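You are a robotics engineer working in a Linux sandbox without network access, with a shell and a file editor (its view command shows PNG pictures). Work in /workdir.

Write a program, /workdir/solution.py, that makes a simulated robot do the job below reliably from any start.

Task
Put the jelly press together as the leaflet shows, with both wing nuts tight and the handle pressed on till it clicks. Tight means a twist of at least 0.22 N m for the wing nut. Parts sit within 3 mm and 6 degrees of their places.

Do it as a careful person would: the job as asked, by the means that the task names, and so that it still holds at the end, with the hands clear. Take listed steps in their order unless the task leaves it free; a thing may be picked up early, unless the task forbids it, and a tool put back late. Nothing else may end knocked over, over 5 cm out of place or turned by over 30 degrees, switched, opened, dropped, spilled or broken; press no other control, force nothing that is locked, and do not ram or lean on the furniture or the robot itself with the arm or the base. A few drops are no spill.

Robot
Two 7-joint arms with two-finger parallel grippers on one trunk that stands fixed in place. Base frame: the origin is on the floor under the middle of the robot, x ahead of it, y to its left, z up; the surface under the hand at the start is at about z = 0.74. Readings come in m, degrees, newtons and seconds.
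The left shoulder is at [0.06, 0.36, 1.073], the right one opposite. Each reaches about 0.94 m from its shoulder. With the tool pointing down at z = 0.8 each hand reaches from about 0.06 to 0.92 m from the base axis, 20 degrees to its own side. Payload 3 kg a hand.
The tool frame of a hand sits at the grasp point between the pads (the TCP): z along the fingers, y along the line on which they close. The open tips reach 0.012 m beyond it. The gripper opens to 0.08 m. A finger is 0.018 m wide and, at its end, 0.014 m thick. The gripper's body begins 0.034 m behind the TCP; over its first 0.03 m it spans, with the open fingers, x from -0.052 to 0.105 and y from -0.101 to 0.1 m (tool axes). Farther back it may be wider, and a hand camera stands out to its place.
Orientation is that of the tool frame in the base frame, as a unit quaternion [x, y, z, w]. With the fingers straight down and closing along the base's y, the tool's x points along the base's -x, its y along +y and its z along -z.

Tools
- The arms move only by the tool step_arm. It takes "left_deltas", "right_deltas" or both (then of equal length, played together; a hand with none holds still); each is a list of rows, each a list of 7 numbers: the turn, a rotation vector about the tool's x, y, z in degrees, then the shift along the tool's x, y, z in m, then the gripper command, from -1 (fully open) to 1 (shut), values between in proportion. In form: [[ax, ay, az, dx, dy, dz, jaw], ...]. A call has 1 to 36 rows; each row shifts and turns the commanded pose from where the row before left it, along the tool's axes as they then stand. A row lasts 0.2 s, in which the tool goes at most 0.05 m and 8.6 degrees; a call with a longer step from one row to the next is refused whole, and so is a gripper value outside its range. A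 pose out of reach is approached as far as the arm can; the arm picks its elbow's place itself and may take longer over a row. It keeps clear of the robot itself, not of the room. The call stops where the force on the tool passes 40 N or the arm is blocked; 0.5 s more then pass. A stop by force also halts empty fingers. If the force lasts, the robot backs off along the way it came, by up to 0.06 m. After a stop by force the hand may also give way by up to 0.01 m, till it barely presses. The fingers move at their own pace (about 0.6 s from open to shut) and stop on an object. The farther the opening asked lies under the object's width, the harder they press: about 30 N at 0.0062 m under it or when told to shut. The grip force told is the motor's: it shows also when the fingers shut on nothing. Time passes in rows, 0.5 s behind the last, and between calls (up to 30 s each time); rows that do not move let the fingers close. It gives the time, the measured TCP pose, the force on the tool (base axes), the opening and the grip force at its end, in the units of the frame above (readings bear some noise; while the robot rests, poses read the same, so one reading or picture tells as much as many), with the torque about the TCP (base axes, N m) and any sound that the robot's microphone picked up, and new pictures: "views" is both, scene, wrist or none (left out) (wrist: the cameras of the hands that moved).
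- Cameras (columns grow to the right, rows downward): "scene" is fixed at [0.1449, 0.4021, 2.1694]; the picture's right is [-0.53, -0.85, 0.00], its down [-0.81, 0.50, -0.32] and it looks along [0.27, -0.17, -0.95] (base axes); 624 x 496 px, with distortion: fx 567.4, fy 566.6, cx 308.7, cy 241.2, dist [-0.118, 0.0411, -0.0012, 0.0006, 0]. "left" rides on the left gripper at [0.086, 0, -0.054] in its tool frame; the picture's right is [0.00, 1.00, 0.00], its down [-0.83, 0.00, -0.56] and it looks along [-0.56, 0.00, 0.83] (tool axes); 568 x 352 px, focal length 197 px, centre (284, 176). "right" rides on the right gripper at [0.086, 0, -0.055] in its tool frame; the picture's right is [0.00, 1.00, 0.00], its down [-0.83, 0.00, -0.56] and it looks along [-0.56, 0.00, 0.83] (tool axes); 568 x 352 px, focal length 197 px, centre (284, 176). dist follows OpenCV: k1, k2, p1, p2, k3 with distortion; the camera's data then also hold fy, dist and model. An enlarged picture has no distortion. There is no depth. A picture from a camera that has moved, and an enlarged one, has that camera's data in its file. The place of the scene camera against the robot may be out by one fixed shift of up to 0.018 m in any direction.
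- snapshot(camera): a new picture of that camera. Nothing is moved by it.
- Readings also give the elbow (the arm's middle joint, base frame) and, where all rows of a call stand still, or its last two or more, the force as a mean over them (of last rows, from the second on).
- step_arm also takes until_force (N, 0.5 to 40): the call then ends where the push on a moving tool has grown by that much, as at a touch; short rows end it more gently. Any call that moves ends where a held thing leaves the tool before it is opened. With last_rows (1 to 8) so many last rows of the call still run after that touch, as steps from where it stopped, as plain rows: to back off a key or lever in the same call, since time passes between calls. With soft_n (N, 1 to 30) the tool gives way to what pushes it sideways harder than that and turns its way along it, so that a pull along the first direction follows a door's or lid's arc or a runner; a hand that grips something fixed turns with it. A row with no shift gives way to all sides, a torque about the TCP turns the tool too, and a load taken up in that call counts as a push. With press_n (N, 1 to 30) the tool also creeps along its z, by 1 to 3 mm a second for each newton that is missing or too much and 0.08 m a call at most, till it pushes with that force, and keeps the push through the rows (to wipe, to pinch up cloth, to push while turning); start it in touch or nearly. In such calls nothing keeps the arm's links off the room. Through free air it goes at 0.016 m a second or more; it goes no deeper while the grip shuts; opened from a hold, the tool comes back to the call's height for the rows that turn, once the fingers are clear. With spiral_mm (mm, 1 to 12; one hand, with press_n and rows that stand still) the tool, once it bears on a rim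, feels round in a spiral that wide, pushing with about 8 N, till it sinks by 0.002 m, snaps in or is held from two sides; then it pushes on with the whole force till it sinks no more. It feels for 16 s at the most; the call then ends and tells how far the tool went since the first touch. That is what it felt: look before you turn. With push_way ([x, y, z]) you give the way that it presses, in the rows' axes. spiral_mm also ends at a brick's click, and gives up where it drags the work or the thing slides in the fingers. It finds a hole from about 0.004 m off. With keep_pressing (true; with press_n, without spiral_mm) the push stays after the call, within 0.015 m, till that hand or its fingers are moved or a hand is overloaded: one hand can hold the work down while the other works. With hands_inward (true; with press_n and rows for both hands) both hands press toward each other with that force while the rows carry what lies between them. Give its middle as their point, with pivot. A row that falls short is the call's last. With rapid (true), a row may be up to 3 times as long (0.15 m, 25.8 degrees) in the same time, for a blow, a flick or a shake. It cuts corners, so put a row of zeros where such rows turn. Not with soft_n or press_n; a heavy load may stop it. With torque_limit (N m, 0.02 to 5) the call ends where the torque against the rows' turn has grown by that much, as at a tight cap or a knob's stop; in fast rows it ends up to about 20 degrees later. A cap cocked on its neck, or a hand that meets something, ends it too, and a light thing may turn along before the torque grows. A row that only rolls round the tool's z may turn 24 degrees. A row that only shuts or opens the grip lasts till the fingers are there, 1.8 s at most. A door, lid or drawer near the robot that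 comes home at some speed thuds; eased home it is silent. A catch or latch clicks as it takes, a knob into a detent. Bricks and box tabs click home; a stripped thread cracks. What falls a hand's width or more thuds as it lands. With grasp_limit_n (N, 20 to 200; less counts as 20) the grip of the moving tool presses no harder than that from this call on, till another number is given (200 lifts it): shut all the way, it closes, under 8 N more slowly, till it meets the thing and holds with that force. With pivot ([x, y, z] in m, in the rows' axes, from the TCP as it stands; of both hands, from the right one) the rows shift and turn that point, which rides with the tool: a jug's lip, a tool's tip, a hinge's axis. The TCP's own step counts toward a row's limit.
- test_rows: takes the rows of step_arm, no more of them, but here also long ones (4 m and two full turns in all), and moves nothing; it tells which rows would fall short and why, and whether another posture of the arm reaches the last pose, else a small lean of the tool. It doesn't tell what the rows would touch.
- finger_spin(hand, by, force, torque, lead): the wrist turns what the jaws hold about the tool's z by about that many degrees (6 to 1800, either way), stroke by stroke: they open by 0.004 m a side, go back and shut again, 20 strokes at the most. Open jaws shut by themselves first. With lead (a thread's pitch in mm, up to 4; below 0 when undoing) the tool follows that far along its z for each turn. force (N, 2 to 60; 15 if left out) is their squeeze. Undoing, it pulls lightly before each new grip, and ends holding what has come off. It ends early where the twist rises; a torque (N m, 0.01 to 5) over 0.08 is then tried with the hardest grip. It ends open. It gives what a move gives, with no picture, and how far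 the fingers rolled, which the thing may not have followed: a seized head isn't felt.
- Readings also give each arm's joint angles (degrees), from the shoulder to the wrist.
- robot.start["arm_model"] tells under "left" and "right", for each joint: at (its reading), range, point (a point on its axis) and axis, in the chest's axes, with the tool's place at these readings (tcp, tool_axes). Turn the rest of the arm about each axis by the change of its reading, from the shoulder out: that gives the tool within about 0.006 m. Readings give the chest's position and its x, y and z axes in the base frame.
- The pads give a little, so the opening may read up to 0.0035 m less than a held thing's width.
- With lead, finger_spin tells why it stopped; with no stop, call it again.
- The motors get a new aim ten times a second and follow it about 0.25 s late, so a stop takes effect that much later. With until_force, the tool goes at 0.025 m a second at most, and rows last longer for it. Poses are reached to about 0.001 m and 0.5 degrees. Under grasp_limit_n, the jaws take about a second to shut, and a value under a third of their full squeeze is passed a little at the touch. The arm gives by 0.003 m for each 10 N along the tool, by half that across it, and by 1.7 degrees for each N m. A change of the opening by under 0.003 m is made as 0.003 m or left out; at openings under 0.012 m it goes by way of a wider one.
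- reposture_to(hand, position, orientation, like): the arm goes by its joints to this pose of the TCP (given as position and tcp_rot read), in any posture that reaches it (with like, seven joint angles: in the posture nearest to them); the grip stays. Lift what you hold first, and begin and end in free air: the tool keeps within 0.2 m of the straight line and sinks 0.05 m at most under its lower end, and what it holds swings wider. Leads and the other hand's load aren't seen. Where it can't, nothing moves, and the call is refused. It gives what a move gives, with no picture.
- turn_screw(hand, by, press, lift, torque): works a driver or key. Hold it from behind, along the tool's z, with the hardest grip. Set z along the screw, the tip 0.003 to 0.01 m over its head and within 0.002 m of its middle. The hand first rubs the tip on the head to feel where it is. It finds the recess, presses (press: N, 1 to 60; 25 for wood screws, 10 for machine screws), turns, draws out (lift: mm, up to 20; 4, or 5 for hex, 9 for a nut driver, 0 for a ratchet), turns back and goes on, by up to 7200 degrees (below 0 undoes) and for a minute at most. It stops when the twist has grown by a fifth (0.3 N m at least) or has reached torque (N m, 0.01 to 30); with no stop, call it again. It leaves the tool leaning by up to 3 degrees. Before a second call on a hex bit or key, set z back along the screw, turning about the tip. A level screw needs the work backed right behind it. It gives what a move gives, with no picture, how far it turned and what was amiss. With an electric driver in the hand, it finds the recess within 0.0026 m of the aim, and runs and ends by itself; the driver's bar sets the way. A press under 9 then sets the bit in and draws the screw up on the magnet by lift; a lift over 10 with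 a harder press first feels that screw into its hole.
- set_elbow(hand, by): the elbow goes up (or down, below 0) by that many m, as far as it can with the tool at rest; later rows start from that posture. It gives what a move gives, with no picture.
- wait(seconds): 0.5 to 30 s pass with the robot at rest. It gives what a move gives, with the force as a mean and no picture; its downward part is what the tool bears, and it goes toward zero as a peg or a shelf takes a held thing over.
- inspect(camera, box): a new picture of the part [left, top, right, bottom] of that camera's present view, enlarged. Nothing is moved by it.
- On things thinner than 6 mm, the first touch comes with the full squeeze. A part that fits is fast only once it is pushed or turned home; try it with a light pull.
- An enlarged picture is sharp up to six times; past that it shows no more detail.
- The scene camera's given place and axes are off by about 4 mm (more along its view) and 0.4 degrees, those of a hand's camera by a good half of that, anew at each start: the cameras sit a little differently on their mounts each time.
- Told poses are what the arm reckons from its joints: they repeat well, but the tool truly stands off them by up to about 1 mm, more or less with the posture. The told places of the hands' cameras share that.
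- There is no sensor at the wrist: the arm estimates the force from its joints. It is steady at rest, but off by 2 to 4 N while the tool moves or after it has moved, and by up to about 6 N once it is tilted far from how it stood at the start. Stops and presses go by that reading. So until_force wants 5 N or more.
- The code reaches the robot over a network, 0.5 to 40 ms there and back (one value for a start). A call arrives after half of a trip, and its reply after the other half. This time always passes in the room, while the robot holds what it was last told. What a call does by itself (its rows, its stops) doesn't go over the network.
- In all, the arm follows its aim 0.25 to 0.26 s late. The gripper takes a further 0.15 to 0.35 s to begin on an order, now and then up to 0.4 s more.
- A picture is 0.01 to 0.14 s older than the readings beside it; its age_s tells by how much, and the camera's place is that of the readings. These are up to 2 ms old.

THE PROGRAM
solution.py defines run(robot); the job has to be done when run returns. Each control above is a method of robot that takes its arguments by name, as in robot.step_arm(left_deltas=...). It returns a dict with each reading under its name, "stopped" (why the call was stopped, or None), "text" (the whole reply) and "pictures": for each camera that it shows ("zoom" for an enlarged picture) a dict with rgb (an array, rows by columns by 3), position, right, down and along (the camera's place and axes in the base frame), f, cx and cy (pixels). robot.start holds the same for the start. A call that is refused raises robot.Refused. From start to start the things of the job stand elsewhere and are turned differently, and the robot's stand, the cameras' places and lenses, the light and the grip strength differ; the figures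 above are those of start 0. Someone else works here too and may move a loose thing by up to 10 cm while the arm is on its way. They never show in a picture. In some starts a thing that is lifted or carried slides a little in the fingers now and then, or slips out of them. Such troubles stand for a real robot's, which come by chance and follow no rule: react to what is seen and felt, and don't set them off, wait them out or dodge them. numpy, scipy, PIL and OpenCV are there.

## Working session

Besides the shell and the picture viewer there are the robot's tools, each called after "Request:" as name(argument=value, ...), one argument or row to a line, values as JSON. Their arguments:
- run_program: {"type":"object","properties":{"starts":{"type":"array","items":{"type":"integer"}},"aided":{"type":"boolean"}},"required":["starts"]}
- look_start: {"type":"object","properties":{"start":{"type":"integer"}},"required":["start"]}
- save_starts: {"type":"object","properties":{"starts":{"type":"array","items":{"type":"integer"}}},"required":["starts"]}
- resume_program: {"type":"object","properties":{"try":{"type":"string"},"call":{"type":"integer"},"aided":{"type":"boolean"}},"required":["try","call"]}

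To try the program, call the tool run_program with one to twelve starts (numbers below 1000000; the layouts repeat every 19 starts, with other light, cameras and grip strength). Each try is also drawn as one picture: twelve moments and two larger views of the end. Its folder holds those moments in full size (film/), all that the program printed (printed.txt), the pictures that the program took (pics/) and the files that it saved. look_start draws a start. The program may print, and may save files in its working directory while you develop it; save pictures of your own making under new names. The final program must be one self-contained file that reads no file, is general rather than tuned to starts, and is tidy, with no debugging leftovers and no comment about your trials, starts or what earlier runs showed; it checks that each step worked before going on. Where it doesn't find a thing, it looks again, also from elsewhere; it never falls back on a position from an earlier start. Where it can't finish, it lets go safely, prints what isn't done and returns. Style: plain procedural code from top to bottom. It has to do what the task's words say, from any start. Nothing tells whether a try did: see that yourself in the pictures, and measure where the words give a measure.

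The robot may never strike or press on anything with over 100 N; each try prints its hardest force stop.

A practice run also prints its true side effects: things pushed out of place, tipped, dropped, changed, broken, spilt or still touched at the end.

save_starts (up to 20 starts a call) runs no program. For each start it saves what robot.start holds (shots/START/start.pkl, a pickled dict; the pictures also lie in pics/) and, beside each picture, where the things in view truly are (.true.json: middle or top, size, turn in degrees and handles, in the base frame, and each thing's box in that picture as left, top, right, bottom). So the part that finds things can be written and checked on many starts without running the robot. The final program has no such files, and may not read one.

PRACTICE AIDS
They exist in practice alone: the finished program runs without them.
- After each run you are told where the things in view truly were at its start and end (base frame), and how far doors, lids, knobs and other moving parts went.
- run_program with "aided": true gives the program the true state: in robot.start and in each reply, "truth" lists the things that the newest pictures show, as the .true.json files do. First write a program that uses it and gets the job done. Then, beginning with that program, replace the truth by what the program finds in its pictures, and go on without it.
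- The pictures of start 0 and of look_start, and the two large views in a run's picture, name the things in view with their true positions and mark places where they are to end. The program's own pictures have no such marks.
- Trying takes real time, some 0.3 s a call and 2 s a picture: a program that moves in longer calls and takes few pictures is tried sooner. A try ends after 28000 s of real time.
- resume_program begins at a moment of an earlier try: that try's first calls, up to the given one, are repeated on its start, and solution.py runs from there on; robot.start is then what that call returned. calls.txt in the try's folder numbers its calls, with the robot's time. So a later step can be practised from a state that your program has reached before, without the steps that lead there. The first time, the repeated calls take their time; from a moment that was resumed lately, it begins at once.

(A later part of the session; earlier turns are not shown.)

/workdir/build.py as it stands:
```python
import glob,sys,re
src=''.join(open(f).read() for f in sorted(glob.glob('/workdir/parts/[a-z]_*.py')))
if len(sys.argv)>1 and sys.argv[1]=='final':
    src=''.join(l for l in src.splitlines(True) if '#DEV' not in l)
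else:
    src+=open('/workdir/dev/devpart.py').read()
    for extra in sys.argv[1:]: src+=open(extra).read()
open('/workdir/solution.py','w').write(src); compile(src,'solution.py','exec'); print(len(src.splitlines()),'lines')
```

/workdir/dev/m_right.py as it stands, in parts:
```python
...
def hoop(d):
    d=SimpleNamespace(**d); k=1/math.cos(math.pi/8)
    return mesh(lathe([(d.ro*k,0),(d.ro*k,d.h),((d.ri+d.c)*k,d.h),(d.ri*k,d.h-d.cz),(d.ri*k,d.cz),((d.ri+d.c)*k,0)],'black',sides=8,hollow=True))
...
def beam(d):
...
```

Request:
run_program(
  starts=[300,301,302,303,304,305,306,307,308,309,310,311],
  aided=false,
)

```text
start 300: the program ran to its end; ended at 1124 s after 599 calls; force stops 0; side effects: none; picture: runs/043_start300/film.png
truly, at the start (base frame, m): press base middle [0.557, -0.006, 0.852], turned 5.0 degrees; juice cup middle [0.523, 0.394, 0.763], turned -166.0 degrees; juice pan middle [0.677, 0.255, 0.752], turned 175.0 degrees; oak stave middle [0.425, -0.22, 0.794], turned 13.0 degrees; oak stave middle [0.439, -0.28, 0.794], turned 13.0 degrees; oak stave middle [0.453, -0.341, 0.794], turned 13.0 degrees; oak stave middle [0.467, -0.401, 0.794], turned 13.0 degrees; oak stave middle [0.484, -0.206, 0.794], turned 13.0 degrees; oak stave middle [0.498, -0.267, 0.794], turned 13.0 degrees; oak stave middle [0.511, -0.327, 0.794], turned 13.0 degrees; oak stave middle [0.525, -0.388, 0.794], turned 13.0 degrees; basket hoop middle [0.623, -0.215, 0.748], turned -90.0 degrees; press ram middle [0.649, 0.464, 0.788], turned 60.0 degrees; cross beam middle [0.567, -0.493, 0.781], turned -180.0 degrees; wing nut middle [0.547, 0.233, 0.749], turned -123.0 degrees; wing nut middle [0.695, -0.356, 0.749], turned -173.0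 degrees
truly, at the end (base frame, m): press base middle [0.557, -0.006, 0.852], turned 5.0 degrees; juice cup middle [0.565, -0.087, 0.774], turned 139.0 degrees; juice pan middle [0.555, 0.018, 0.816], turned 5.0 degrees; oak stave middle [0.524, -0.004, 0.856], turned -131.0 degrees; oak stave middle [0.585, 0.067, 0.856], turned 50.0 degrees; oak stave middle [0.558, -0.014, 0.857], turned 95.0 degrees; oak stave middle [0.55, 0.078, 0.856], turned 95.0 degrees; oak stave middle [0.59, 0.001, 0.856], turned 140.0 degrees; oak stave middle [0.519, 0.062, 0.856], turned 140.0 degrees; oak stave middle [0.508, 0.028, 0.856], turned 5.0 degrees; oak stave middle [0.601, 0.036, 0.856], turned -175.0 degrees; basket hoop middle [0.554, 0.032, 0.892], turned -130.0 degrees; press ram middle [0.555, 0.032, 0.868], turned 7.0 degrees; cross beam middle [0.554, 0.031, 0.961], turned 5.0 degrees; wing nut middle [0.459, 0.022, 0.965], turned -107.0 degrees; wing nut middle [0.648, 0.039, 0.965], turned -118.0 degrees
The press is put together.

start 301: the program ran to its end; ended at 1452 s after 749 calls; force stops 0; side effects: none; picture: runs/043_start301/film.png
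truly, at the start (base frame, m): press base middle [0.508, 0.035, 0.852], turned -69.0 degrees; juice cup middle [0.513, 0.35, 0.763], turned 99.0 degrees; juice pan middle [0.659, 0.289, 0.752], turned -90.0 degrees; oak stave middle [0.398, -0.185, 0.794], turned -5.0 degrees; oak stave middle [0.393, -0.247, 0.794], turned -5.0 degrees; oak stave middle [0.387, -0.309, 0.794], turned -5.0 degrees; oak stave middle [0.382, -0.371, 0.794], turned -5.0 degrees; oak stave middle [0.458, -0.191, 0.794], turned -5.0 degrees; oak stave middle [0.453, -0.253, 0.794], turned -5.0 degrees; oak stave middle [0.447, -0.314, 0.794], turned -5.0 degrees; oak stave middle [0.441, -0.376, 0.794], turned -5.0 degrees; basket hoop middle [0.596, -0.253, 0.748], turned -87.0 degrees; press ram middle [0.407, 0.265, 0.788], turned 175.0 degrees; cross beam middle [0.631, -0.464, 0.793], turned -27.0 degrees; wing nut middle [0.82, 0.452, 0.749], turned -99.0 degrees; wing nut middle [0.708, -0.097, 0.749], turned -19.0 degrees
truly, at the end (base frame, m): press base middle [0.508, 0.035, 0.852], turned -70.0 degrees; juice cup middle [0.432, 0.007, 0.774], turned -33.0 degrees; juice pan middle [0.529, 0.043, 0.816], turned -69.0 degrees; oak stave middle [0.561, 0.091, 0.856], turned 65.0 degrees; oak stave middle [0.525, 0.092, 0.856], turned -69.0 degrees; oak stave middle [0.499, 0.067, 0.856], turned -25.0 degrees; oak stave middle [0.585, 0.064, 0.856], turned 21.0 degrees; oak stave middle [0.584, 0.029, 0.857], turned -24.0 degrees; oak stave middle [0.558, 0.004, 0.856], turned 111.0 degrees; oak stave middle [0.522, 0.006, 0.856], turned -114.0 degrees; oak stave middle [0.497, 0.032, 0.856], turned 21.0 degrees; basket hoop middle [0.542, 0.048, 0.892], turned -24.0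 degrees; press ram middle [0.542, 0.049, 0.868], turned 165.0 degrees; cross beam middle [0.543, 0.048, 0.961], turned -70.0 degrees; wing nut middle [0.509, 0.137, 0.965], turned -102.0 degrees; wing nut middle [0.576, -0.041, 0.965], turned 17.0 degrees
Looking again: the right arm was stopped on its way.
Looking again: the nut slipped out of the fingers.
Looking again: the nut doesn't come along.
The press is put together.

start 302: the program ran to its end; ended at 1321 s after 682 calls; force stops 0; side effects: none; picture: runs/043_start302/film.png
truly, at the start (base frame, m): press base middle [0.513, 0.002, 0.852], turned -89.0 degrees; juice cup middle [0.357, 0.456, 0.763], turned -105.0 degrees; juice pan middle [0.566, 0.226, 0.752], turned -99.0 degrees; oak stave middle [0.31, -0.179, 0.794], turned 1.0 degrees; oak stave middle [0.311, -0.241, 0.794], turned 1.0 degrees; oak stave middle [0.314, -0.365, 0.794], turned 1.0 degrees; oak stave middle [0.37, -0.178, 0.794], turned 1.0 degrees; oak stave middle [0.371, -0.24, 0.794], turned 1.0 degrees; oak stave middle [0.373, -0.302, 0.794], turned 1.0 degrees; oak stave middle [0.374, -0.363, 0.794], turned 1.0 degrees; basket hoop middle [0.526, -0.246, 0.748], turned -59.0 degrees; press ram middle [0.57, 0.449, 0.788], turned -52.0 degrees; cross beam middle [0.732, -0.538, 0.757], turned -163.0 degrees; wing nut middle [0.396, 0.168, 0.749], turned 101.0 degrees; wing nut middle [0.703, -0.069, 0.749], turned 108.0 degrees; press handle middle [0.693, -0.288, 0.754], turned 49.0 degrees
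truly, at the end (base frame, m): press base middle [0.514, 0.0, 0.852], turned -88.0 degrees; juice cup middle [0.433, -0.002, 0.774], turned 75.0 degrees; juice pan middle [0.537, 0.0, 0.816], turned -88.0 degrees; oak stave middle [0.517, 0.032, 0.856], turned 137.0 degrees; oak stave middle [0.598, 0.001, 0.856], turned 2.0 degrees; oak stave middle [0.549, 0.047, 0.856], turned -88.0 degrees; oak stave middle [0.504, -0.001, 0.856], turned 1.0 degrees; oak stave middle [0.519, -0.034, 0.856], turned 46.0 degrees; oak stave middle [0.583, 0.034, 0.856], turned 46.0 degrees; oak stave middle [0.585, -0.032, 0.856], turned -44.0 degrees; oak stave middle [0.552, -0.047, 0.856], turned 92.0 degrees; basket hoop middle [0.551, 0.0, 0.892], turned 2.0 degrees; press ram middle [0.551, 0.0, 0.868], turned -108.0 degrees; cross beam middle [0.551, 0.002, 0.961], turned 92.0 degrees; wing nut middle [0.547, 0.096, 0.965], turned 13.0 degrees; wing nut middle [0.554, -0.094, 0.965], turned 4.0 degrees
Looking again: the nut isn't between the fingers.
The press is put together.

start 303: the program ran to its end; ended at 1264 s after 676 calls; force stops 0; side effects: none; picture: runs/043_start303/film.png
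truly, at the start (base frame, m): press base middle [0.63, 0.001, 0.852], turned 177.0 degrees; juice cup middle [0.8, 0.164, 0.763], turned -4.0 degrees; juice pan middle [0.543, 0.274, 0.752], turned 109.0 degrees; oak stave middle [0.511, -0.186, 0.794], turned -1.0 degrees; oak stave middle [0.511, -0.248, 0.794], turned -1.0 degrees; oak stave middle [0.51, -0.31, 0.794], turned -1.0 degrees; oak stave middle [0.51, -0.372, 0.794], turned -1.0 degrees; oak stave middle [0.571, -0.187, 0.794], turned -1.0 degrees; oak stave middle [0.571, -0.249, 0.794], turned -1.0 degrees; oak stave middle [0.57, -0.311, 0.794], turned -1.0 degrees; oak stave middle [0.57, -0.373, 0.794], turned -1.0 degrees; basket hoop middle [0.731, -0.241, 0.748], turned -112.0 degrees; press ram middle [0.648, 0.48, 0.788], turned 95.0 degrees; cross beam middle [0.664, -0.529, 0.781], turned 160.0 degrees; wing nut middle [0.762, 0.263, 0.749], turned -133.0 degrees; wing nut middle [0.701, -0.39, 0.749], turned 5.0 degrees
truly, at the end (base frame, m): press base middle [0.63, 0.001, 0.852], turned 177.0 degrees; juice cup middle [0.634, 0.083, 0.774], turned -50.0 degrees; juice pan middle [0.628, -0.023, 0.816], turned 177.0 degrees; oak stave middle [0.63, 0.011, 0.856], turned 86.0 degrees; oak stave middle [0.675, -0.039, 0.856], turned 177.0 degrees; oak stave middle [0.625, -0.083, 0.856], turned -94.0 degrees; oak stave middle [0.596, -0.001, 0.856], turned 131.0 degrees; oak stave middle [0.593, -0.067, 0.856], turned -139.0 degrees; oak stave middle [0.581, -0.033, 0.856], turned -3.0 degrees; oak stave middle [0.659, -0.071, 0.856], turned -49.0 degrees; oak stave middle [0.663, -0.005, 0.856], turned 41.0 degrees; basket hoop middle [0.628, -0.036, 0.892], turned -93.0 degrees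; press ram middle [0.628, -0.035, 0.868], turned 49.0 degrees; cross beam middle [0.628, -0.035, 0.961], turned 177.0 degrees; wing nut middle [0.723, -0.04, 0.965], turned 64.0 degrees; wing nut middle [0.533, -0.03, 0.965], turned -52.0 degrees
Looking again: the fingers don't get down to the pan.
The press is put together.

start 304: the program ran to its end; ended at 1479 s after 778 calls; force stops 0; side effects: none; picture: runs/043_start304/film.png
truly, at the start (base frame, m): press base middle [0.729, 0.16, 0.852], turned -89.0 degrees; juice cup middle [0.495, 0.428, 0.763], turned 120.0 degrees; juice pan middle [0.759, 0.42, 0.752], turned -174.0 degrees; oak stave middle [0.475, -0.057, 0.794], turned 2.0 degrees; oak stave middle [0.478, -0.119, 0.794], turned 2.0 degrees; oak stave middle [0.48, -0.181, 0.794], turned 2.0 degrees; oak stave middle [0.482, -0.243, 0.794], turned 2.0 degrees; oak stave middle [0.535, -0.055, 0.794], turned 2.0 degrees; oak stave middle [0.538, -0.117, 0.794], turned 2.0 degrees; oak stave middle [0.54, -0.179, 0.794], turned 2.0 degrees; oak stave middle [0.542, -0.241, 0.794], turned 2.0 degrees; basket hoop middle [0.72, -0.065, 0.748], turned -105.0 degrees; press ram middle [0.511, 0.549, 0.788], turned 83.0 degrees; cross beam middle [0.7, -0.316, 0.793], turned -41.0 degrees; wing nut middle [0.859, 0.561, 0.749], turned -10.0 degrees; wing nut middle [0.667, -0.176, 0.749], turned 37.0 degrees
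truly, at the end (base frame, m): press base middle [0.729, 0.16, 0.852], turned -89.0 degrees; juice cup middle [0.648, 0.158, 0.774], turned 73.0 degrees; juice pan middle [0.753, 0.159, 0.816], turned -89.0 degrees; oak stave middle [0.732, 0.193, 0.856], turned 135.0 degrees; oak stave middle [0.8, 0.127, 0.856], turned -44.0 degrees; oak stave middle [0.767, 0.113, 0.856], turned 90.0 degrees; oak stave middle [0.765, 0.206, 0.856], turned 91.0 degrees; oak stave middle [0.733, 0.126, 0.856], turned 46.0 degrees; oak stave middle [0.799, 0.193, 0.856], turned 45.0 degrees; oak stave middle [0.813, 0.16, 0.856], turned 1.0 degrees; oak stave middle [0.719, 0.159, 0.856], turned 1.0 degrees; basket hoop middle [0.766, 0.16, 0.892], turned -134.0 degrees; press ram middle [0.767, 0.159, 0.868], turned 12.0 degrees; cross beam middle [0.765, 0.16, 0.961], turned -89.0 degrees; wing nut middle [0.767, 0.065, 0.965], turned -64.0 degrees; wing nut middle [0.764, 0.255, 0.965], turned 126.0 degrees
Looking again: the left hand didn't get through.
Looking again: the nut slipped out of the fingers.
Looking again: the nut slipped out of the fingers.
The press is put together.

start 305: the program ran to its end; ended at 1161 s after 610 calls; force stops 0; side effects: none; picture: runs/043_start305/film.png
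truly, at the start (base frame, m): press base middle [0.652, 0.0, 0.852], turned -90.0 degrees; juice cup middle [0.481, 0.051, 0.763], turned 46.0 degrees; juice pan middle [0.718, 0.27, 0.752], turned 155.0 degrees; oak stave middle [0.488, -0.168, 0.794], turned -2.0 degrees; oak stave middle [0.486, -0.23, 0.794], turned -2.0 degrees; oak stave middle [0.483, -0.292, 0.794], turned -2.0 degrees; oak stave middle [0.481, -0.354, 0.794], turned -2.0 degrees; oak stave middle [0.548, -0.17, 0.794], turned -2.0 degrees; oak stave middle [0.545, -0.232, 0.794], turned -2.0 degrees; oak stave middle [0.543, -0.294, 0.794], turned -2.0 degrees; oak stave middle [0.541, -0.356, 0.794], turned -2.0 degrees; basket hoop middle [0.679, -0.21, 0.748], turned -85.0 degrees; press ram middle [0.546, 0.275, 0.788], turned -159.0 degrees; cross beam middle [0.747, -0.475, 0.781], turned -169.0 degrees; wing nut middle [0.73, 0.462, 0.749], turned 149.0 degrees; wing nut middle [0.752, -0.329, 0.749], turned -134.0 degrees
truly, at the end (base frame, m): press base middle [0.652, 0.0, 0.852], turned -90.0 degrees; juice cup middle [0.57, 0.0, 0.774], turned 31.0 degrees; juice pan middle [0.674, 0.0, 0.816], turned -90.0 degrees; oak stave middle [0.688, 0.047, 0.856], turned -90.0 degrees; oak stave middle [0.72, 0.033, 0.856], turned 45.0 degrees; oak stave middle [0.734, 0.0, 0.856], turned -1.0 degrees; oak stave middle [0.64, 0.001, 0.856], turned 0.0 degrees; oak stave middle [0.72, -0.034, 0.856], turned -45.0 degrees; oak stave middle [0.687, -0.047, 0.856], turned 90.0 degrees; oak stave middle [0.654, 0.033, 0.856], turned -45.0 degrees; oak stave middle [0.653, -0.033, 0.856], turned -136.0 degrees; basket hoop middle [0.687, 0.0, 0.892], turned -46.0 degrees; press ram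 middle [0.686, -0.001, 0.868], turned -180.0 degrees; cross beam middle [0.688, 0.0, 0.961], turned -90.0 degrees; wing nut middle [0.688, 0.095, 0.965], turned 101.0 degrees; wing nut middle [0.688, -0.095, 0.965], turned 70.0 degrees
The press is put together.

start 306: the program ran to its end; ended at 1211 s after 637 calls; force stops 0; side effects: none; picture: runs/043_start306/film.png
truly, at the start (base frame, m): press base middle [0.604, 0.183, 0.852], turned 1.0 degrees; juice cup middle [0.422, 0.246, 0.763], turned -16.0 degrees; juice pan middle [0.542, 0.465, 0.752], turned -13.0 degrees; oak stave middle [0.37, -0.036, 0.794], turned 11.0 degrees; oak stave middle [0.382, -0.097, 0.794], turned 11.0 degrees; oak stave middle [0.394, -0.157, 0.794], turned 11.0 degrees; oak stave middle [0.405, -0.218, 0.794], turned 11.0 degrees; oak stave middle [0.429, -0.024, 0.794], turned 11.0 degrees; oak stave middle [0.441, -0.085, 0.794], turned 11.0 degrees; oak stave middle [0.452, -0.146, 0.794], turned 11.0 degrees; oak stave middle [0.464, -0.207, 0.794], turned 11.0 degrees; basket hoop middle [0.574, -0.111, 0.748], turned -98.0 degrees; press ram middle [0.384, 0.449, 0.788], turned -7.0 degrees; cross beam middle [0.73, -0.219, 0.781], turned 96.0 degrees; wing nut middle [0.712, 0.407, 0.749], turned -29.0 degrees; wing nut middle [0.344, -0.317, 0.749], turned 120.0 degrees
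truly, at the end (base frame, m): press base middle [0.604, 0.183, 0.852], turned 1.0 degrees; juice cup middle [0.606, 0.102, 0.774], turned 43.0 degrees; juice pan middle [0.604, 0.205, 0.816], turned 0.0 degrees; oak stave middle [0.604, 0.172, 0.856], turned 90.0 degrees; oak stave middle [0.637, 0.252, 0.856], turned 45.0 degrees; oak stave middle [0.571, 0.185, 0.856], turned 45.0 degrees; oak stave middle [0.604, 0.266, 0.856], turned 90.0 degrees; oak stave middle [0.637, 0.186, 0.856], turned 135.0 degrees; oak stave middle [0.571, 0.252, 0.856], turned -45.0 degrees; oak stave middle [0.557, 0.219, 0.856], turned 0.0 degrees; oak stave middle [0.651, 0.219, 0.856], turned -180.0 degrees; basket hoop middle [0.604, 0.219, 0.892], turned -45.0 degrees; press ram middle [0.606, 0.219, 0.868], turned -37.0 degrees; cross beam middle [0.603, 0.22, 0.961], turned 1.0 degrees; wing nut middle [0.698, 0.221, 0.965], turned -66.0 degrees; wing nut middle [0.508, 0.218, 0.965], turned -67.0 degrees
Looking again: the nut isn't between the fingers.
The press is put together.

start 307: the program ran to its end; ended at 1372 s after 692 calls; force stops 0; side effects: none; picture: runs/043_start307/film.png
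truly, at the start (base frame, m): press base middle [0.614, 0.0, 0.852], turned -92.0 degrees; juice pan middle [0.671, 0.235, 0.752], turned -90.0 degrees; oak stave middle [0.426, -0.218, 0.794], turned -1.0 degrees; oak stave middle [0.425, -0.28, 0.794], turned -1.0 degrees; oak stave middle [0.424, -0.342, 0.794], turned -1.0 degrees; oak stave middle [0.423, -0.404, 0.794], turned -1.0 degrees; oak stave middle [0.486, -0.219, 0.794], turned -1.0 degrees; oak stave middle [0.485, -0.281, 0.794], turned -1.0 degrees; oak stave middle [0.484, -0.343, 0.794], turned -1.0 degrees; oak stave middle [0.483, -0.405, 0.794], turned -1.0 degrees; basket hoop middle [0.64, -0.205, 0.748], turned -93.0 degrees; press ram middle [0.657, 0.432, 0.788], turned 97.0 degrees; cross beam middle [0.633, -0.488, 0.781], turned 9.0 degrees; wing nut middle [0.605, 0.504, 0.749], turned -1.0 degrees; wing nut middle [0.795, -0.061, 0.749], turned -95.0 degrees; press handle middle [0.608, -0.331, 0.754], turned -169.0 degrees
truly, at the end (base frame, m): press base middle [0.614, -0.001, 0.852], turned -91.0 degrees; juice cup middle [0.533, 0.001, 0.774], turned -159.0 degrees; juice pan middle [0.636, -0.002, 0.816], turned -92.0 degrees; oak stave middle [0.651, 0.045, 0.856], turned -93.0 degrees; oak stave middle [0.684, 0.029, 0.856], turned 43.0 degrees; oak stave middle [0.697, -0.004, 0.856], turned -3.0 degrees; oak stave middle [0.603, 0.0, 0.856], turned 178.0 degrees; oak stave middle [0.682, -0.037, 0.856], turned -47.0 degrees; oak stave middle [0.648, -0.049, 0.856], turned 88.0 degrees; oak stave middle [0.618, 0.032, 0.856], turned -47.0 degrees; oak stave middle [0.615, -0.034, 0.856], turned 43.0 degrees; basket hoop middle [0.65, -0.003, 0.892], turned -47.0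 degrees; press ram middle [0.65, -0.002, 0.868], turned 54.0 degrees; cross beam middle [0.651, -0.002, 0.961], turned 89.0 degrees; wing nut middle [0.653, 0.093, 0.965], turned 79.0 degrees; wing nut middle [0.648, -0.097, 0.965], turned -17.0 degrees
The press is put together.

start 308: the program ran to its end; ended at 1288 s after 697 calls; force stops 1, the hardest at 40 N; side effects: none; picture: runs/043_start308/film.png
truly, at the start (base frame, m): press base middle [0.565, 0.08, 0.852], turned -88.0 degrees; juice cup middle [0.522, 0.301, 0.763], turned -55.0 degrees; juice pan middle [0.7, 0.348, 0.752], turned 156.0 degrees; oak stave middle [0.439, -0.137, 0.794], turned 6.0 degrees; oak stave middle [0.445, -0.198, 0.794], turned 6.0 degrees; oak stave middle [0.451, -0.26, 0.794], turned 6.0 degrees; oak stave middle [0.457, -0.322, 0.794], turned 6.0 degrees; oak stave middle [0.499, -0.131, 0.794], turned 6.0 degrees; oak stave middle [0.505, -0.193, 0.794], turned 6.0 degrees; oak stave middle [0.511, -0.254, 0.794], turned 6.0 degrees; oak stave middle [0.516, -0.316, 0.794], turned 6.0 degrees; basket hoop middle [0.634, -0.131, 0.748], turned -95.0 degrees; press ram middle [0.508, 0.579, 0.788], turned -77.0 degrees; cross beam middle [0.858, -0.291, 0.757], turned 117.0 degrees; wing nut middle [0.507, 0.494, 0.749], turned -146.0 degrees; wing nut middle [0.628, -0.43, 0.749], turned 125.0 degrees
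truly, at the end (base frame, m): press base middle [0.565, 0.08, 0.852], turned -88.0 degrees; juice cup middle [0.484, 0.077, 0.774], turned 162.0 degrees; juice pan middle [0.588, 0.081, 0.816], turned -87.0 degrees; oak stave middle [0.567, 0.114, 0.856], turned 138.0 degrees; oak stave middle [0.637, 0.05, 0.856], turned 138.0 degrees; oak stave middle [0.6, 0.129, 0.856], turned 93.0 degrees; oak stave middle [0.555, 0.08, 0.856], turned 3.0 degrees; oak stave middle [0.57, 0.047, 0.856], turned 48.0 degrees; oak stave middle [0.634, 0.116, 0.856], turned 48.0 degrees; oak stave middle [0.649, 0.084, 0.856], turned 2.0 degrees; oak stave middle [0.604, 0.035, 0.856], turned 93.0 degrees; basket hoop middle [0.602, 0.082, 0.892], turned -42.0 degrees; press ram middle [0.602, 0.081, 0.868], turned -147.0 degrees; cross beam middle [0.602, 0.081, 0.961], turned 92.0 degrees; wing nut middle [0.598, 0.176, 0.965], turned -106.0 degrees; wing nut middle [0.606, -0.014, 0.965], turned 151.0 degrees
The press is put together.

start 309: the program ran to its end; ended at 1262 s after 655 calls; force stops 0; side effects: none; picture: runs/043_start309/film.png
truly, at the start (base frame, m): press base middle [0.562, 0.144, 0.852], turned -84.0 degrees; juice cup middle [0.761, 0.242, 0.763], turned 160.0 degrees; juice pan middle [0.685, 0.434, 0.752], turned -88.0 degrees; oak stave middle [0.469, -0.051, 0.794], turned 0.0 degrees; oak stave middle [0.47, -0.113, 0.794], turned 0.0 degrees; oak stave middle [0.47, -0.175, 0.794], turned 0.0 degrees; oak stave middle [0.47, -0.237, 0.794], turned 0.0 degrees; oak stave middle [0.529, -0.051, 0.794], turned 0.0 degrees; oak stave middle [0.53, -0.113, 0.794], turned 0.0 degrees; oak stave middle [0.53, -0.175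, 0.794], turned 0.0 degrees; oak stave middle [0.53, -0.237, 0.794], turned 0.0 degrees; basket hoop middle [0.64, -0.108, 0.748], turned 173.0 degrees; press ram middle [0.432, 0.354, 0.788], turned -91.0 degrees; cross beam middle [0.518, -0.35, 0.781], turned -177.0 degrees; wing nut middle [0.836, 0.558, 0.749], turned 24.0 degrees; wing nut middle [0.772, -0.024, 0.749], turned 143.0 degrees
truly, at the end (base frame, m): press base middle [0.562, 0.144, 0.852], turned -84.0 degrees; juice cup middle [0.481, 0.135, 0.774], turned 152.0 degrees; juice pan middle [0.584, 0.148, 0.816], turned -83.0 degrees; oak stave middle [0.561, 0.178, 0.856], turned 142.0 degrees; oak stave middle [0.635, 0.12, 0.856], turned 142.0 degrees; oak stave middle [0.592, 0.196, 0.856], turned -83.0 degrees; oak stave middle [0.551, 0.143, 0.856], turned 7.0 degrees; oak stave middle [0.569, 0.112, 0.856], turned 52.0 degrees; oak stave middle [0.627, 0.186, 0.856], turned 52.0 degrees; oak stave middle [0.645, 0.155, 0.856], turned 7.0 degrees; oak stave middle [0.603, 0.103, 0.856], turned 97.0 degrees; basket hoop middle [0.598, 0.149, 0.892], turned 142.0 degrees; press ram middle [0.597, 0.149, 0.868], turned -145.0 degrees; cross beam middle [0.598, 0.149, 0.961], turned 96.0 degrees; wing nut middle [0.609, 0.054, 0.965], turned -96.0 degrees; wing nut middle [0.588, 0.243, 0.965], turned 95.0 degrees
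The press is put together.

start 310: the program ran to its end; ended at 1545 s after 801 calls; force stops 0; side effects: none; picture: runs/043_start310/film.png
truly, at the start (base frame, m): press base middle [0.571, 0.089, 0.852], turned -95.0 degrees; juice cup middle [0.409, 0.3, 0.763], turned 64.0 degrees; juice pan middle [0.58, 0.343, 0.752], turned -107.0 degrees; oak stave middle [0.385, -0.12, 0.794], turned 1.0 degrees; oak stave middle [0.386, -0.182, 0.794], turned 1.0 degrees; oak stave middle [0.386, -0.244, 0.794], turned 1.0 degrees; oak stave middle [0.387, -0.306, 0.794], turned 1.0 degrees; oak stave middle [0.445, -0.119, 0.794], turned 1.0 degrees; oak stave middle [0.446, -0.181, 0.794], turned 1.0 degrees; oak stave middle [0.446, -0.243, 0.794], turned 1.0 degrees; oak stave middle [0.447, -0.305, 0.794], turned 1.0 degrees; basket hoop middle [0.562, -0.12, 0.748], turned -81.0 degrees; press ram middle [0.555, 0.526, 0.788], turned -163.0 degrees; cross beam middle [0.845, -0.169, 0.786], turned -3.0 degrees; wing nut middle [0.726, 0.413, 0.749], turned 10.0 degrees; wing nut middle [0.599, -0.274, 0.749], turned -51.0 degrees
truly, at the end (base frame, m): press base middle [0.571, 0.089, 0.852], turned -95.0 degrees; juice cup middle [0.49, 0.096, 0.774], turned 32.0 degrees; juice pan middle [0.595, 0.087, 0.816], turned -95.0 degrees; oak stave middle [0.578, 0.122, 0.856], turned 130.0 degrees; oak stave middle [0.639, 0.05, 0.856], turned 130.0 degrees; oak stave middle [0.562, 0.09, 0.856], turned -5.0 degrees; oak stave middle [0.655, 0.082, 0.856], turned -5.0 degrees; oak stave middle [0.573, 0.055, 0.856], turned 40.0 degrees; oak stave middle [0.645, 0.116, 0.856], turned 40.0 degrees; oak stave middle [0.612,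 0.133, 0.856], turned -95.0 degrees; oak stave middle [0.605, 0.039, 0.856], turned 85.0 degrees; basket hoop middle [0.608, 0.086, 0.892], turned -140.0 degrees; press ram middle [0.607, 0.086, 0.868], turned 145.0 degrees; cross beam middle [0.607, 0.085, 0.961], turned 85.0 degrees; wing nut middle [0.599, -0.009, 0.965], turned 37.0 degrees; wing nut middle [0.616, 0.18, 0.965], turned 69.0 degrees
Looking again: the stave slipped out of the fingers.
Looking again: the left hand didn't get through.
Looking again: the nut slipped out of the fingers.
The press is put together.

start 311: the program ran to its end; ended at 1216 s after 662 calls; force stops 0; side effects: none; picture: runs/043_start311/film.png
truly, at the start (base frame, m): press base middle [0.53, 0.136, 0.852], turned 86.0 degrees; juice cup middle [0.455, 0.327, 0.763], turned 155.0 degrees; juice pan middle [0.662, 0.428, 0.752], turned -67.0 degrees; oak stave middle [0.443, -0.057, 0.794], turned 0.0 degrees; oak stave middle [0.443, -0.119, 0.794], turned 0.0 degrees; oak stave middle [0.443, -0.181, 0.794], turned 0.0 degrees; oak stave middle [0.443, -0.243, 0.794], turned 0.0 degrees; oak stave middle [0.503, -0.057, 0.794], turned 0.0 degrees; oak stave middle [0.503, -0.119, 0.794], turned 0.0 degrees; oak stave middle [0.503, -0.181, 0.794], turned 0.0 degrees; oak stave middle [0.503, -0.243, 0.794], turned 0.0 degrees; basket hoop middle [0.62, -0.074, 0.748], turned -79.0 degrees; press ram middle [0.697, 0.601, 0.788], turned 89.0 degrees; cross beam middle [0.655, -0.186, 0.781], turned -1.0 degrees; wing nut middle [0.422, 0.466, 0.749], turned -113.0 degrees; wing nut middle [0.687, -0.342, 0.749], turned 178.0 degrees
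truly, at the end (base frame, m): press base middle [0.53, 0.136, 0.852], turned 86.0 degrees; juice cup middle [0.611, 0.131, 0.774], turned 75.0 degrees; juice pan middle [0.508, 0.138, 0.816], turned 86.0 degrees; oak stave middle [0.525, 0.103, 0.856], turned -49.0 degrees; oak stave middle [0.464, 0.174, 0.856], turned 131.0 degrees; oak stave middle [0.497, 0.185, 0.856], turned -94.0 degrees; oak stave middle [0.541, 0.135, 0.856], turned -4.0 degrees; oak stave middle [0.447, 0.142, 0.856], turned -4.0 degrees; oak stave middle [0.459, 0.108, 0.856], turned 40.0 degrees; oak stave middle [0.53, 0.169, 0.856], turned 41.0 degrees; oak stave middle [0.491, 0.092, 0.856], turned 86.0 degrees; basket hoop middle [0.494, 0.139, 0.892], turned -139.0 degrees; press ram middle [0.494, 0.138, 0.868], turned 25.0 degrees; cross beam middle [0.493, 0.138, 0.961], turned -94.0 degrees; wing nut middle [0.487, 0.044, 0.965], turned -88.0 degrees; wing nut middle [0.5, 0.233, 0.965], turned -64.0 degrees
The press is put together.
```

View /workdir/runs/043_start308/film.png

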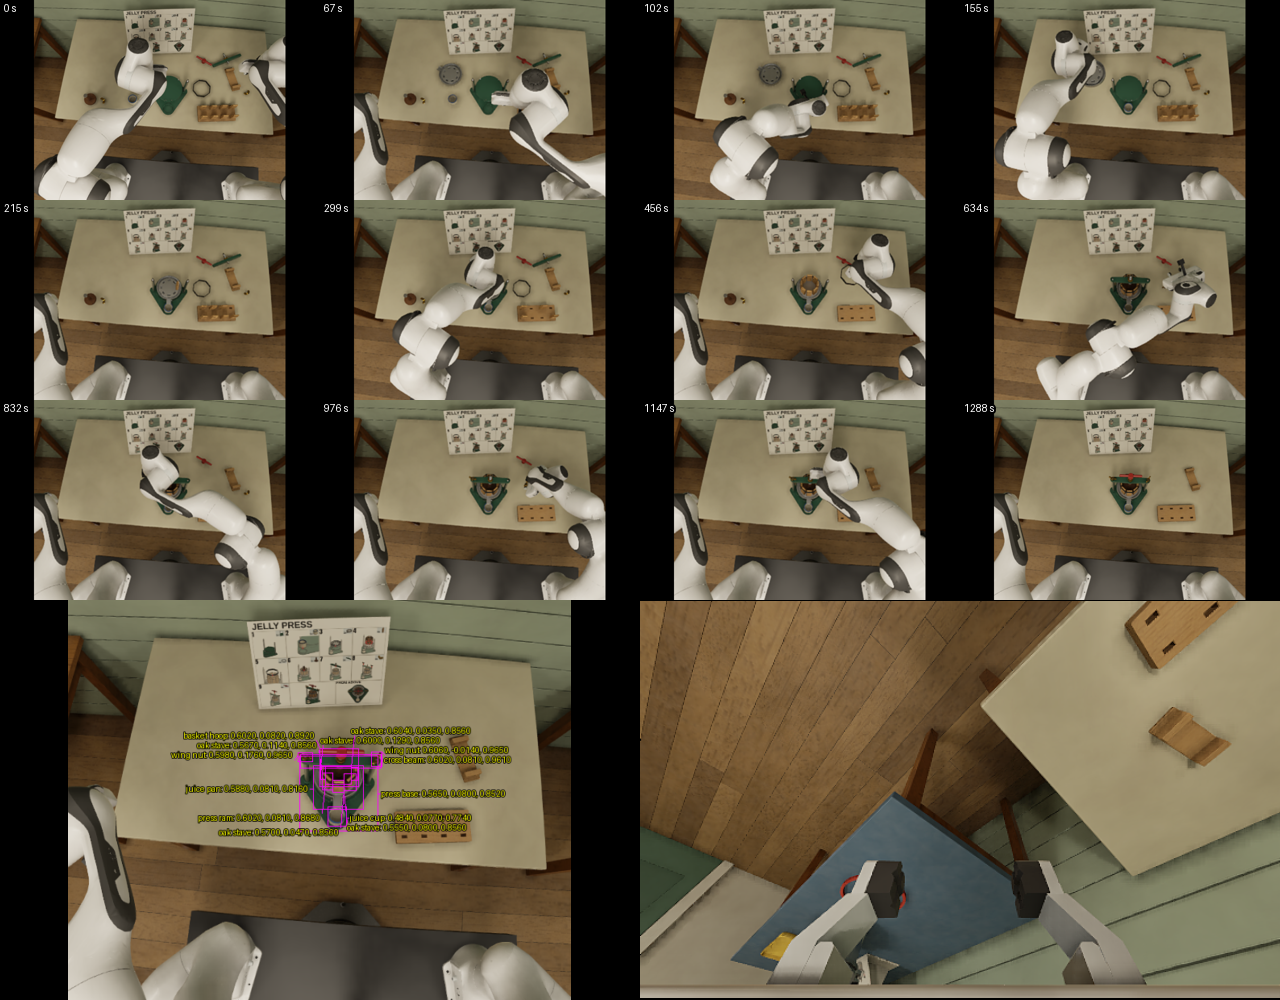

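```bash
cd /workdir; ls runs/043_start308 runs/043_start308/film; ls runs/043_start308/pics | tail -5; ls runs/043_start308/pics | wc -l; tail -32 runs/043_start308/calls.txt | cut -c1-260; grep -n -i "stop\|force" runs/043_start308/calls.txt | grep -v until_force | head; cat dev/tight2.py
```

```text
runs/043_start308:
calls.txt
film
film.png
pics
printed.txt
solution.py

runs/043_start308/film:
00_0s.png
01_67s.png
02_102s.png
03_155s.png
04_215s.png
05_299s.png
06_456s.png
07_634s.png
08_832s.png
09_976s.png
10_1147s.png
11_1288s.png
741_zoom.png
743_zoom.json
743_zoom.png
751_zoom.json
751_zoom.png
246
666 1244.1 s step_arm
667 1245.8 s reposture_to
668 1247.5 s step_arm
669 1247.5 s inspect
670 1249.9 s step_arm
671 1251.8 s step_arm
672 1251.9 s inspect
673 1253.2 s step_arm
674 1254.7 s step_arm
675 1257.9 s step_arm
676 1260.3 s reposture_to
677 1260.3 s inspect
678 1263.4 s step_arm
679 1264.2 s step_arm
680 1264.2 s inspect
681 1265.8 s step_arm
682 1268.5 s step_arm
683 1270.1 s step_arm
684 1271.4 s step_arm
685 1271.4 s inspect
686 1272.7 s step_arm
687 1272.7 s inspect
688 1274.1 s step_arm
689 1275.6 s step_arm
690 1279.4 s step_arm
691 1280.1 s step_arm
692 1281.0 s step_arm
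693 1282.4 s step_arm
694 1282.4 s inspect
695 1283.5 s reposture_to
696 1285.7 s reposture_to
697 1288.3 s reposture_to
import sys,glob,re,numpy as np
out=[]
for pre in sys.argv[1:]:
  for r in sorted(glob.glob('/workdir/runs/'+pre+'*')):
    try: L=open(r+'/trace.txt').read().splitlines()
    except Exception: continue
    rec=[]
    for l in L:
        m=re.match(r'\s*(\d+) t(\d+) (\w+) (\S+) (.*?)\[(\S+) (\S+) (\S+) h(\S+) t(\S+)\] w(\S+) g(\S+) F\((.*?)\) T\[(.*?)\]',l)
        if m: rec.append((int(m[1]),m[4],float(m[9]),float(m[11]),float(m[12]),float(m[14].split(',')[2]),float(m[8]),np.array(m[13].split(),float)))
    for k in range(12,len(rec)-4):
        if all(22<rec[j][3]<36 and rec[j][1]=='1' and rec[j][4]>7 for j in (k,k-1,k-2)) and rec[k+1][3]>50 and 0.97<rec[k][6]<0.985:
            j=k+1
            while rec[j+1][1]=='1' and rec[j+1][3]>50: j+=1
            out.append((rec[k][5]-rec[j][5],r[-12:],rec[k][0],' | '.join(f'w{x[3]:.1f} g{x[4]:.0f} T{x[5]:.2f}' for x in rec[k-3:k+1]),rec[j][5],np.linalg.norm((rec[k][7]-rec[j][7])[:2])))
out.sort(key=lambda x:x[0])
print(len(out),np.percentile([o[0] for o in out],[0,2,5,10,25,50,75,100]).round(2))
for o in out[:14]: print('%.2f'%o[0],*o[1:4],'open %.2f'%o[4],'F %.1f'%o[5])
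```

```bash
cd /workdir; cat > /tmp/mont.py <<'EOF'
import glob,cv2,numpy as np,os,sys
tiles=[];t2=[]
for r in sorted(glob.glob('/workdir/runs/'+sys.argv[1]+'_start*')):
    f=sorted(glob.glob(r+'/pics/*_zoom.png'),key=lambda f:int(os.path.basename(f).split('_')[0]))[-1]
    im=cv2.resize(cv2.imread(f),(426,264)); cv2.putText(im,r[-3:],(5,20),0,0.7,(0,255,255),2); tiles.append(im)
    im=cv2.imread(sorted(glob.glob(r+'/film/11_*'))[0]); h,w=im.shape[:2]; im=cv2.resize(im[int(h*.05):int(h*.72),int(w*.08):int(w*.97)],(426,264)); cv2.putText(im,r[-3:],(5,20),0,0.7,(0,255,255),2); t2.append(im)
for T,n in ((tiles,'a'),(t2,'b')):
    while len(T)%3: T.append(np.zeros_like(T[0]))
    cv2.imwrite('/workdir/tmp/mont_%s.png'%n,np.vstack([np.hstack(T[i:i+3]) for i in range(0,len(T),3)]))
EOF
python /tmp/mont.py 043; cat runs/043_start308/printed.txt | cut -c1-300; cmp solution.py runs/043_start308/solution.py && echo same
```

```text
The press is put together.
same
```

View /workdir/tmp/mont_a.png

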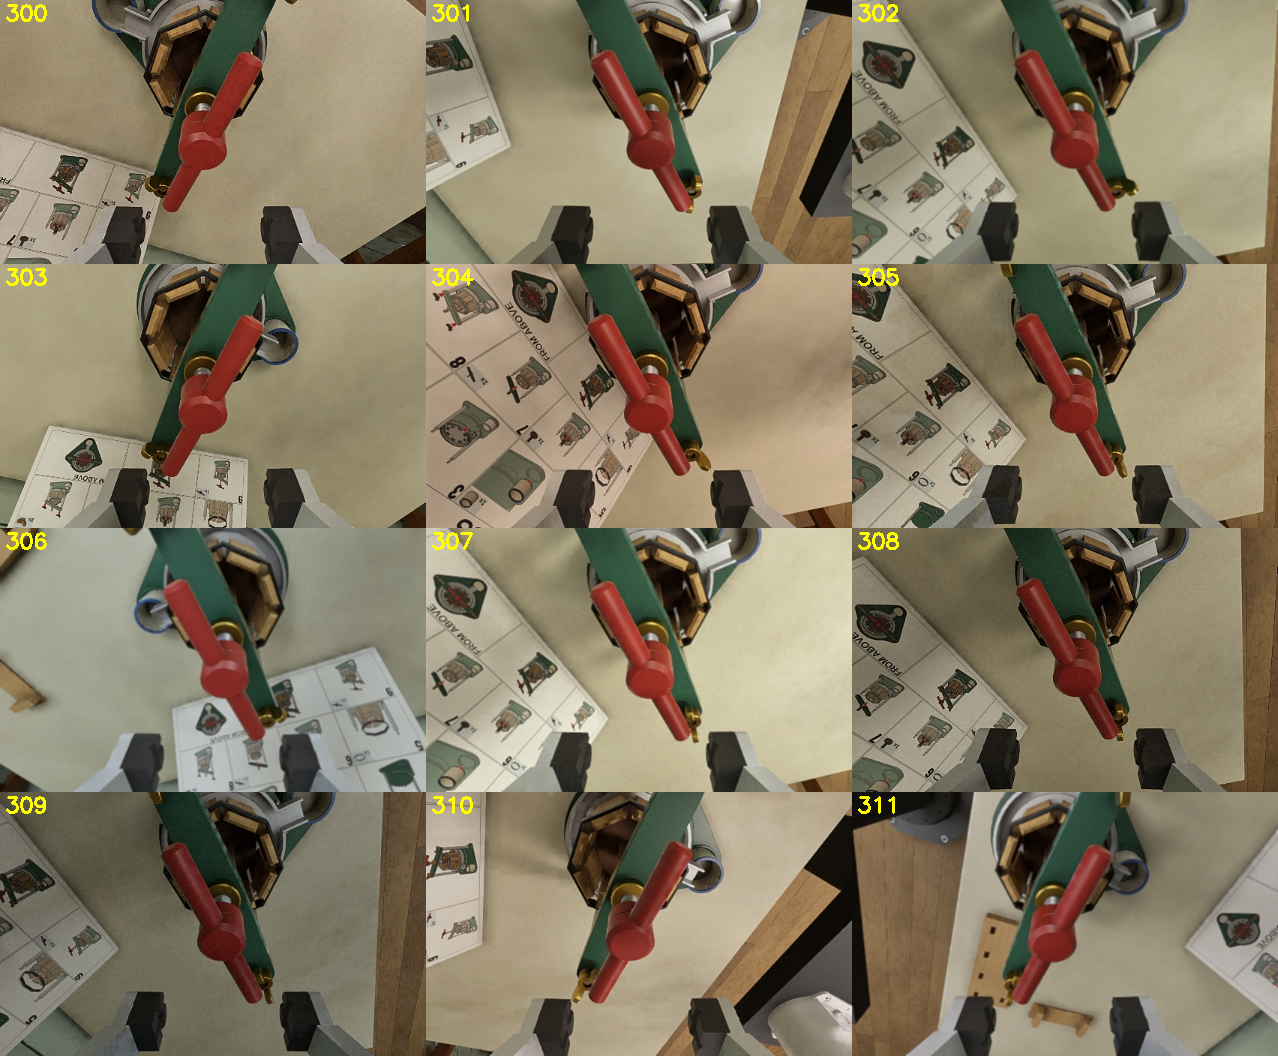

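View /workdir/tmp/mont_b.png

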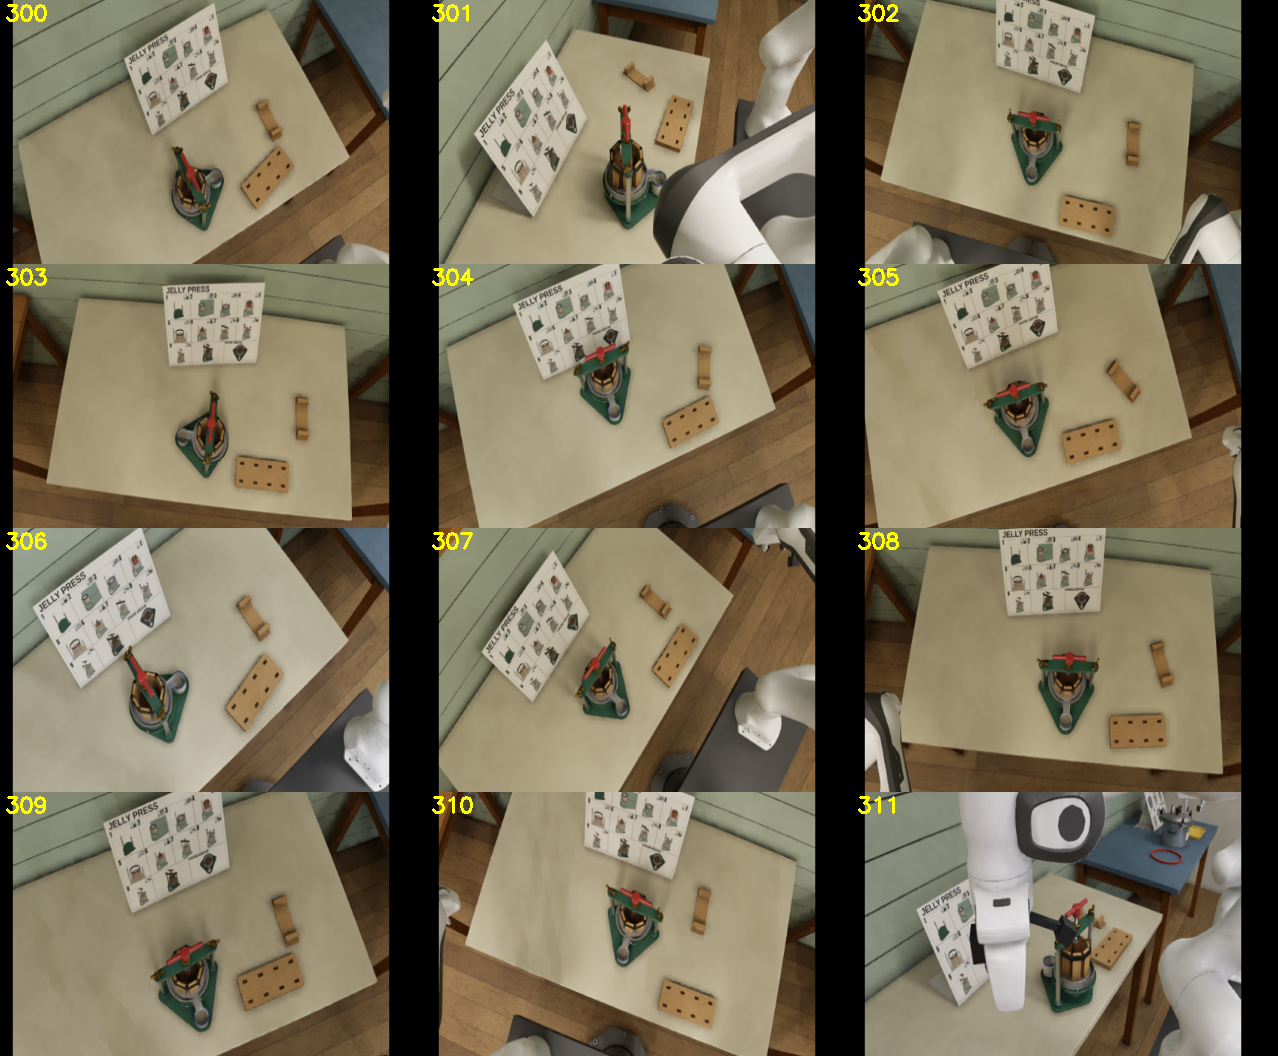

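```bash
cd /workdir; cat > /tmp/meas.py <<'EOF'
import numpy as np
# base(x,y,yaw) cup pan(x,y,yaw) hoop(x,y,yaw) ram beam(x,y,yaw) nut nut | staves (x,y,yaw)
D={
300:"557 -6 5|565 -87|555 18 5|554 32 -130|555 32|554 31 5|459 22|648 39|524 -4 -131,585 67 50,558 -14 95,550 78 95,590 1 140,519 62 140,508 28 5,601 36 -175",
301:"508 35 -70|432 7|529 43 -69|542 48 -24|542 49|543 48 -70|509 137|576 -41|561 91 65,525 92 -69,499 67 -25,585 64 21,584 29 -24,558 4 111,522 6 -114,497 32 21",
302:"514 0 -88|433 -2|537 0 -88|551 0 2|551 0|551 2 92|547 96|554 -94|517 32 137,598 1 2,549 47 -88,504 -1 1,519 -34 46,583 34 46,585 -32 -44,552 -47 92",
303:"630 1 177|634 83|628 -23 177|628 -36 -93|628 -35|628 -35 177|723 -40|533 -30|630 11 86,675 -39 177,625 -83 -94,596 -1 131,593 -67 -139,581 -33 -3,659 -71 -49,663 -5 41",
304:"729 160 -89|648 158|753 159 -89|766 160 -134|767 159|765 160 -89|767 65|764 255|732 193 135,800 127 -44,767 113 90,765 206 91,733 126 46,799 193 45,813 160 1,719 159 1",
305:"652 0 -90|570 0|674 0 -90|687 0 -46|686 -1|688 0 -90|688 95|688 -95|688 47 -90,720 33 45,734 0 -1,640 1 0,720 -34 -45,687 -47 90,654 33 -45,653 -33 -136",
306:"604 183 1|606 102|604 205 0|604 219 -45|606 219|603 220 1|698 221|508 218|604 172 90,637 252 45,571 185 45,604 266 90,637 186 135,571 252 -45,557 219 0,651 219 -180",
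307:"614 -1 -91|533 1|636 -2 -92|650 -3 -47|650 -2|651 -2 89|653 93|648 -97|651 45 -93,684 29 43,697 -4 -3,603 0 178,682 -37 -47,648 -49 88,618 32 -47,615 -34 43",
308:"565 80 -88|484 77|588 81 -87|602 82 -42|602 81|602 81 92|598 176|606 -14|567 114 138,637 50 138,600 129 93,555 80 3,570 47 48,634 116 48,649 84 2,604 35 93",
309:"562 144 -84|481 135|584 148 -83|598 149 142|597 149|598 149 96|609 54|588 243|561 178 142,635 120 142,592 196 -83,551 143 7,569 112 52,627 186 52,645 155 7,603 103 97",
310:"571 89 -95|490 96|595 87 -95|608 86 -140|607 86|607 85 85|599 -9|616 180|578 122 130,639 50 130,562 90 -5,655 82 -5,573 55 40,645 116 40,612 133 -95,605 39 85",
311:"530 136 86|611 131|508 138 86|494 139 -139|494 138|493 138 -94|487 44|500 233|525 103 -49,464 174 131,497 185 -94,541 135 -4,447 142 -4,459 108 40,530 169 41,491 92 86"}
for s,t in D.items():
    P=t.split('|'); v=lambda x:np.array(x.split(),float)
    b=v(P[0]); a=np.radians(b[2]); R=np.array([[np.cos(a),-np.sin(a)],[np.sin(a),np.cos(a)]]); o=b[:2]+R@[0,36.5]
    loc=lambda p:R.T@(p[:2]-o); ang=lambda y,m:abs((y-b[2]+m/2)%m-m/2); n=np.linalg.norm
    st=[v(x) for x in P[8].split(',')]; seats=47*np.c_[np.cos(np.radians(np.arange(8)*45)),np.sin(np.radians(np.arange(8)*45))]
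    print(s,'cup %.1f pan %.1f hoop %.1f ram %.1f beam %.1f nuts %.1f staves %.1f mm;'%(n(loc(v(P[1]))-[0,-118]),n(loc(v(P[2]))-[0,-13.5]),n(loc(v(P[3]))),n(loc(v(P[4]))),n(loc(v(P[5]))),max(n(np.abs(loc(v(P[k])))-[95,0]) for k in (6,7)),max(n(seats-loc(x),axis=1).min() for x in st)),
      'worst turn %.0f'%max(ang(v(P[2])[2],360),ang(v(P[3])[2],45),ang(v(P[5])[2],180),*[ang(x[2],45) for x in st]),len({n(seats-loc(x),axis=1).argmin() for x in st}),'seats')
EOF
python /tmp/meas.py; python build.py
```

```text
300 cup 0.9 pan 1.1 hoop 1.6 ram 2.0 beam 0.7 nuts 0.6 staves 2.5 mm; worst turn 1 8 seats
301 cup 0.6 pan 0.6 hoop 0.6 ram 1.5 beam 0.9 nuts 1.4 staves 1.6 mm; worst turn 1 8 seats
302 cup 1.0 pan 0.8 hoop 1.4 ram 1.4 beam 0.9 nuts 0.4 staves 2.0 mm; worst turn 1 8 seats
303 cup 0.7 pan 1.3 hoop 0.6 ram 0.5 beam 0.5 nuts 0.5 staves 1.1 mm; worst turn 1 8 seats
304 cup 0.8 pan 1.7 hoop 0.8 ram 2.2 beam 0.8 nuts 0.7 staves 1.7 mm; worst turn 1 8 seats
305 cup 0.5 pan 1.0 hoop 1.5 ram 2.7 beam 0.5 nuts 0.5 staves 2.3 mm; worst turn 1 8 seats
306 cup 0.8 pan 1.1 hoop 0.8 ram 2.7 beam 0.6 nuts 0.4 staves 1.6 mm; worst turn 1 8 seats
307 cup 0.8 pan 1.2 hoop 1.4 ram 0.6 beam 0.6 nuts 0.9 staves 2.0 mm; worst turn 2 8 seats
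308 cup 0.5 pan 0.2 hoop 0.9 ram 0.6 beam 0.6 nuts 1.3 staves 1.4 mm; worst turn 1 8 seats
309 cup 0.5 pan 1.8 hoop 1.2 ram 1.8 beam 1.2 nuts 1.0 staves 2.3 mm; worst turn 1 8 seats
310 cup 0.2 pan 1.1 hoop 0.7 ram 0.4 beam 0.9 nuts 0.6 staves 1.8 mm; worst turn 0 8 seats
311 cup 0.7 pan 1.0 hoop 0.6 ram 0.7 beam 0.8 nuts 0.4 staves 1.2 mm; worst turn 1 8 seats
1999 lines
```

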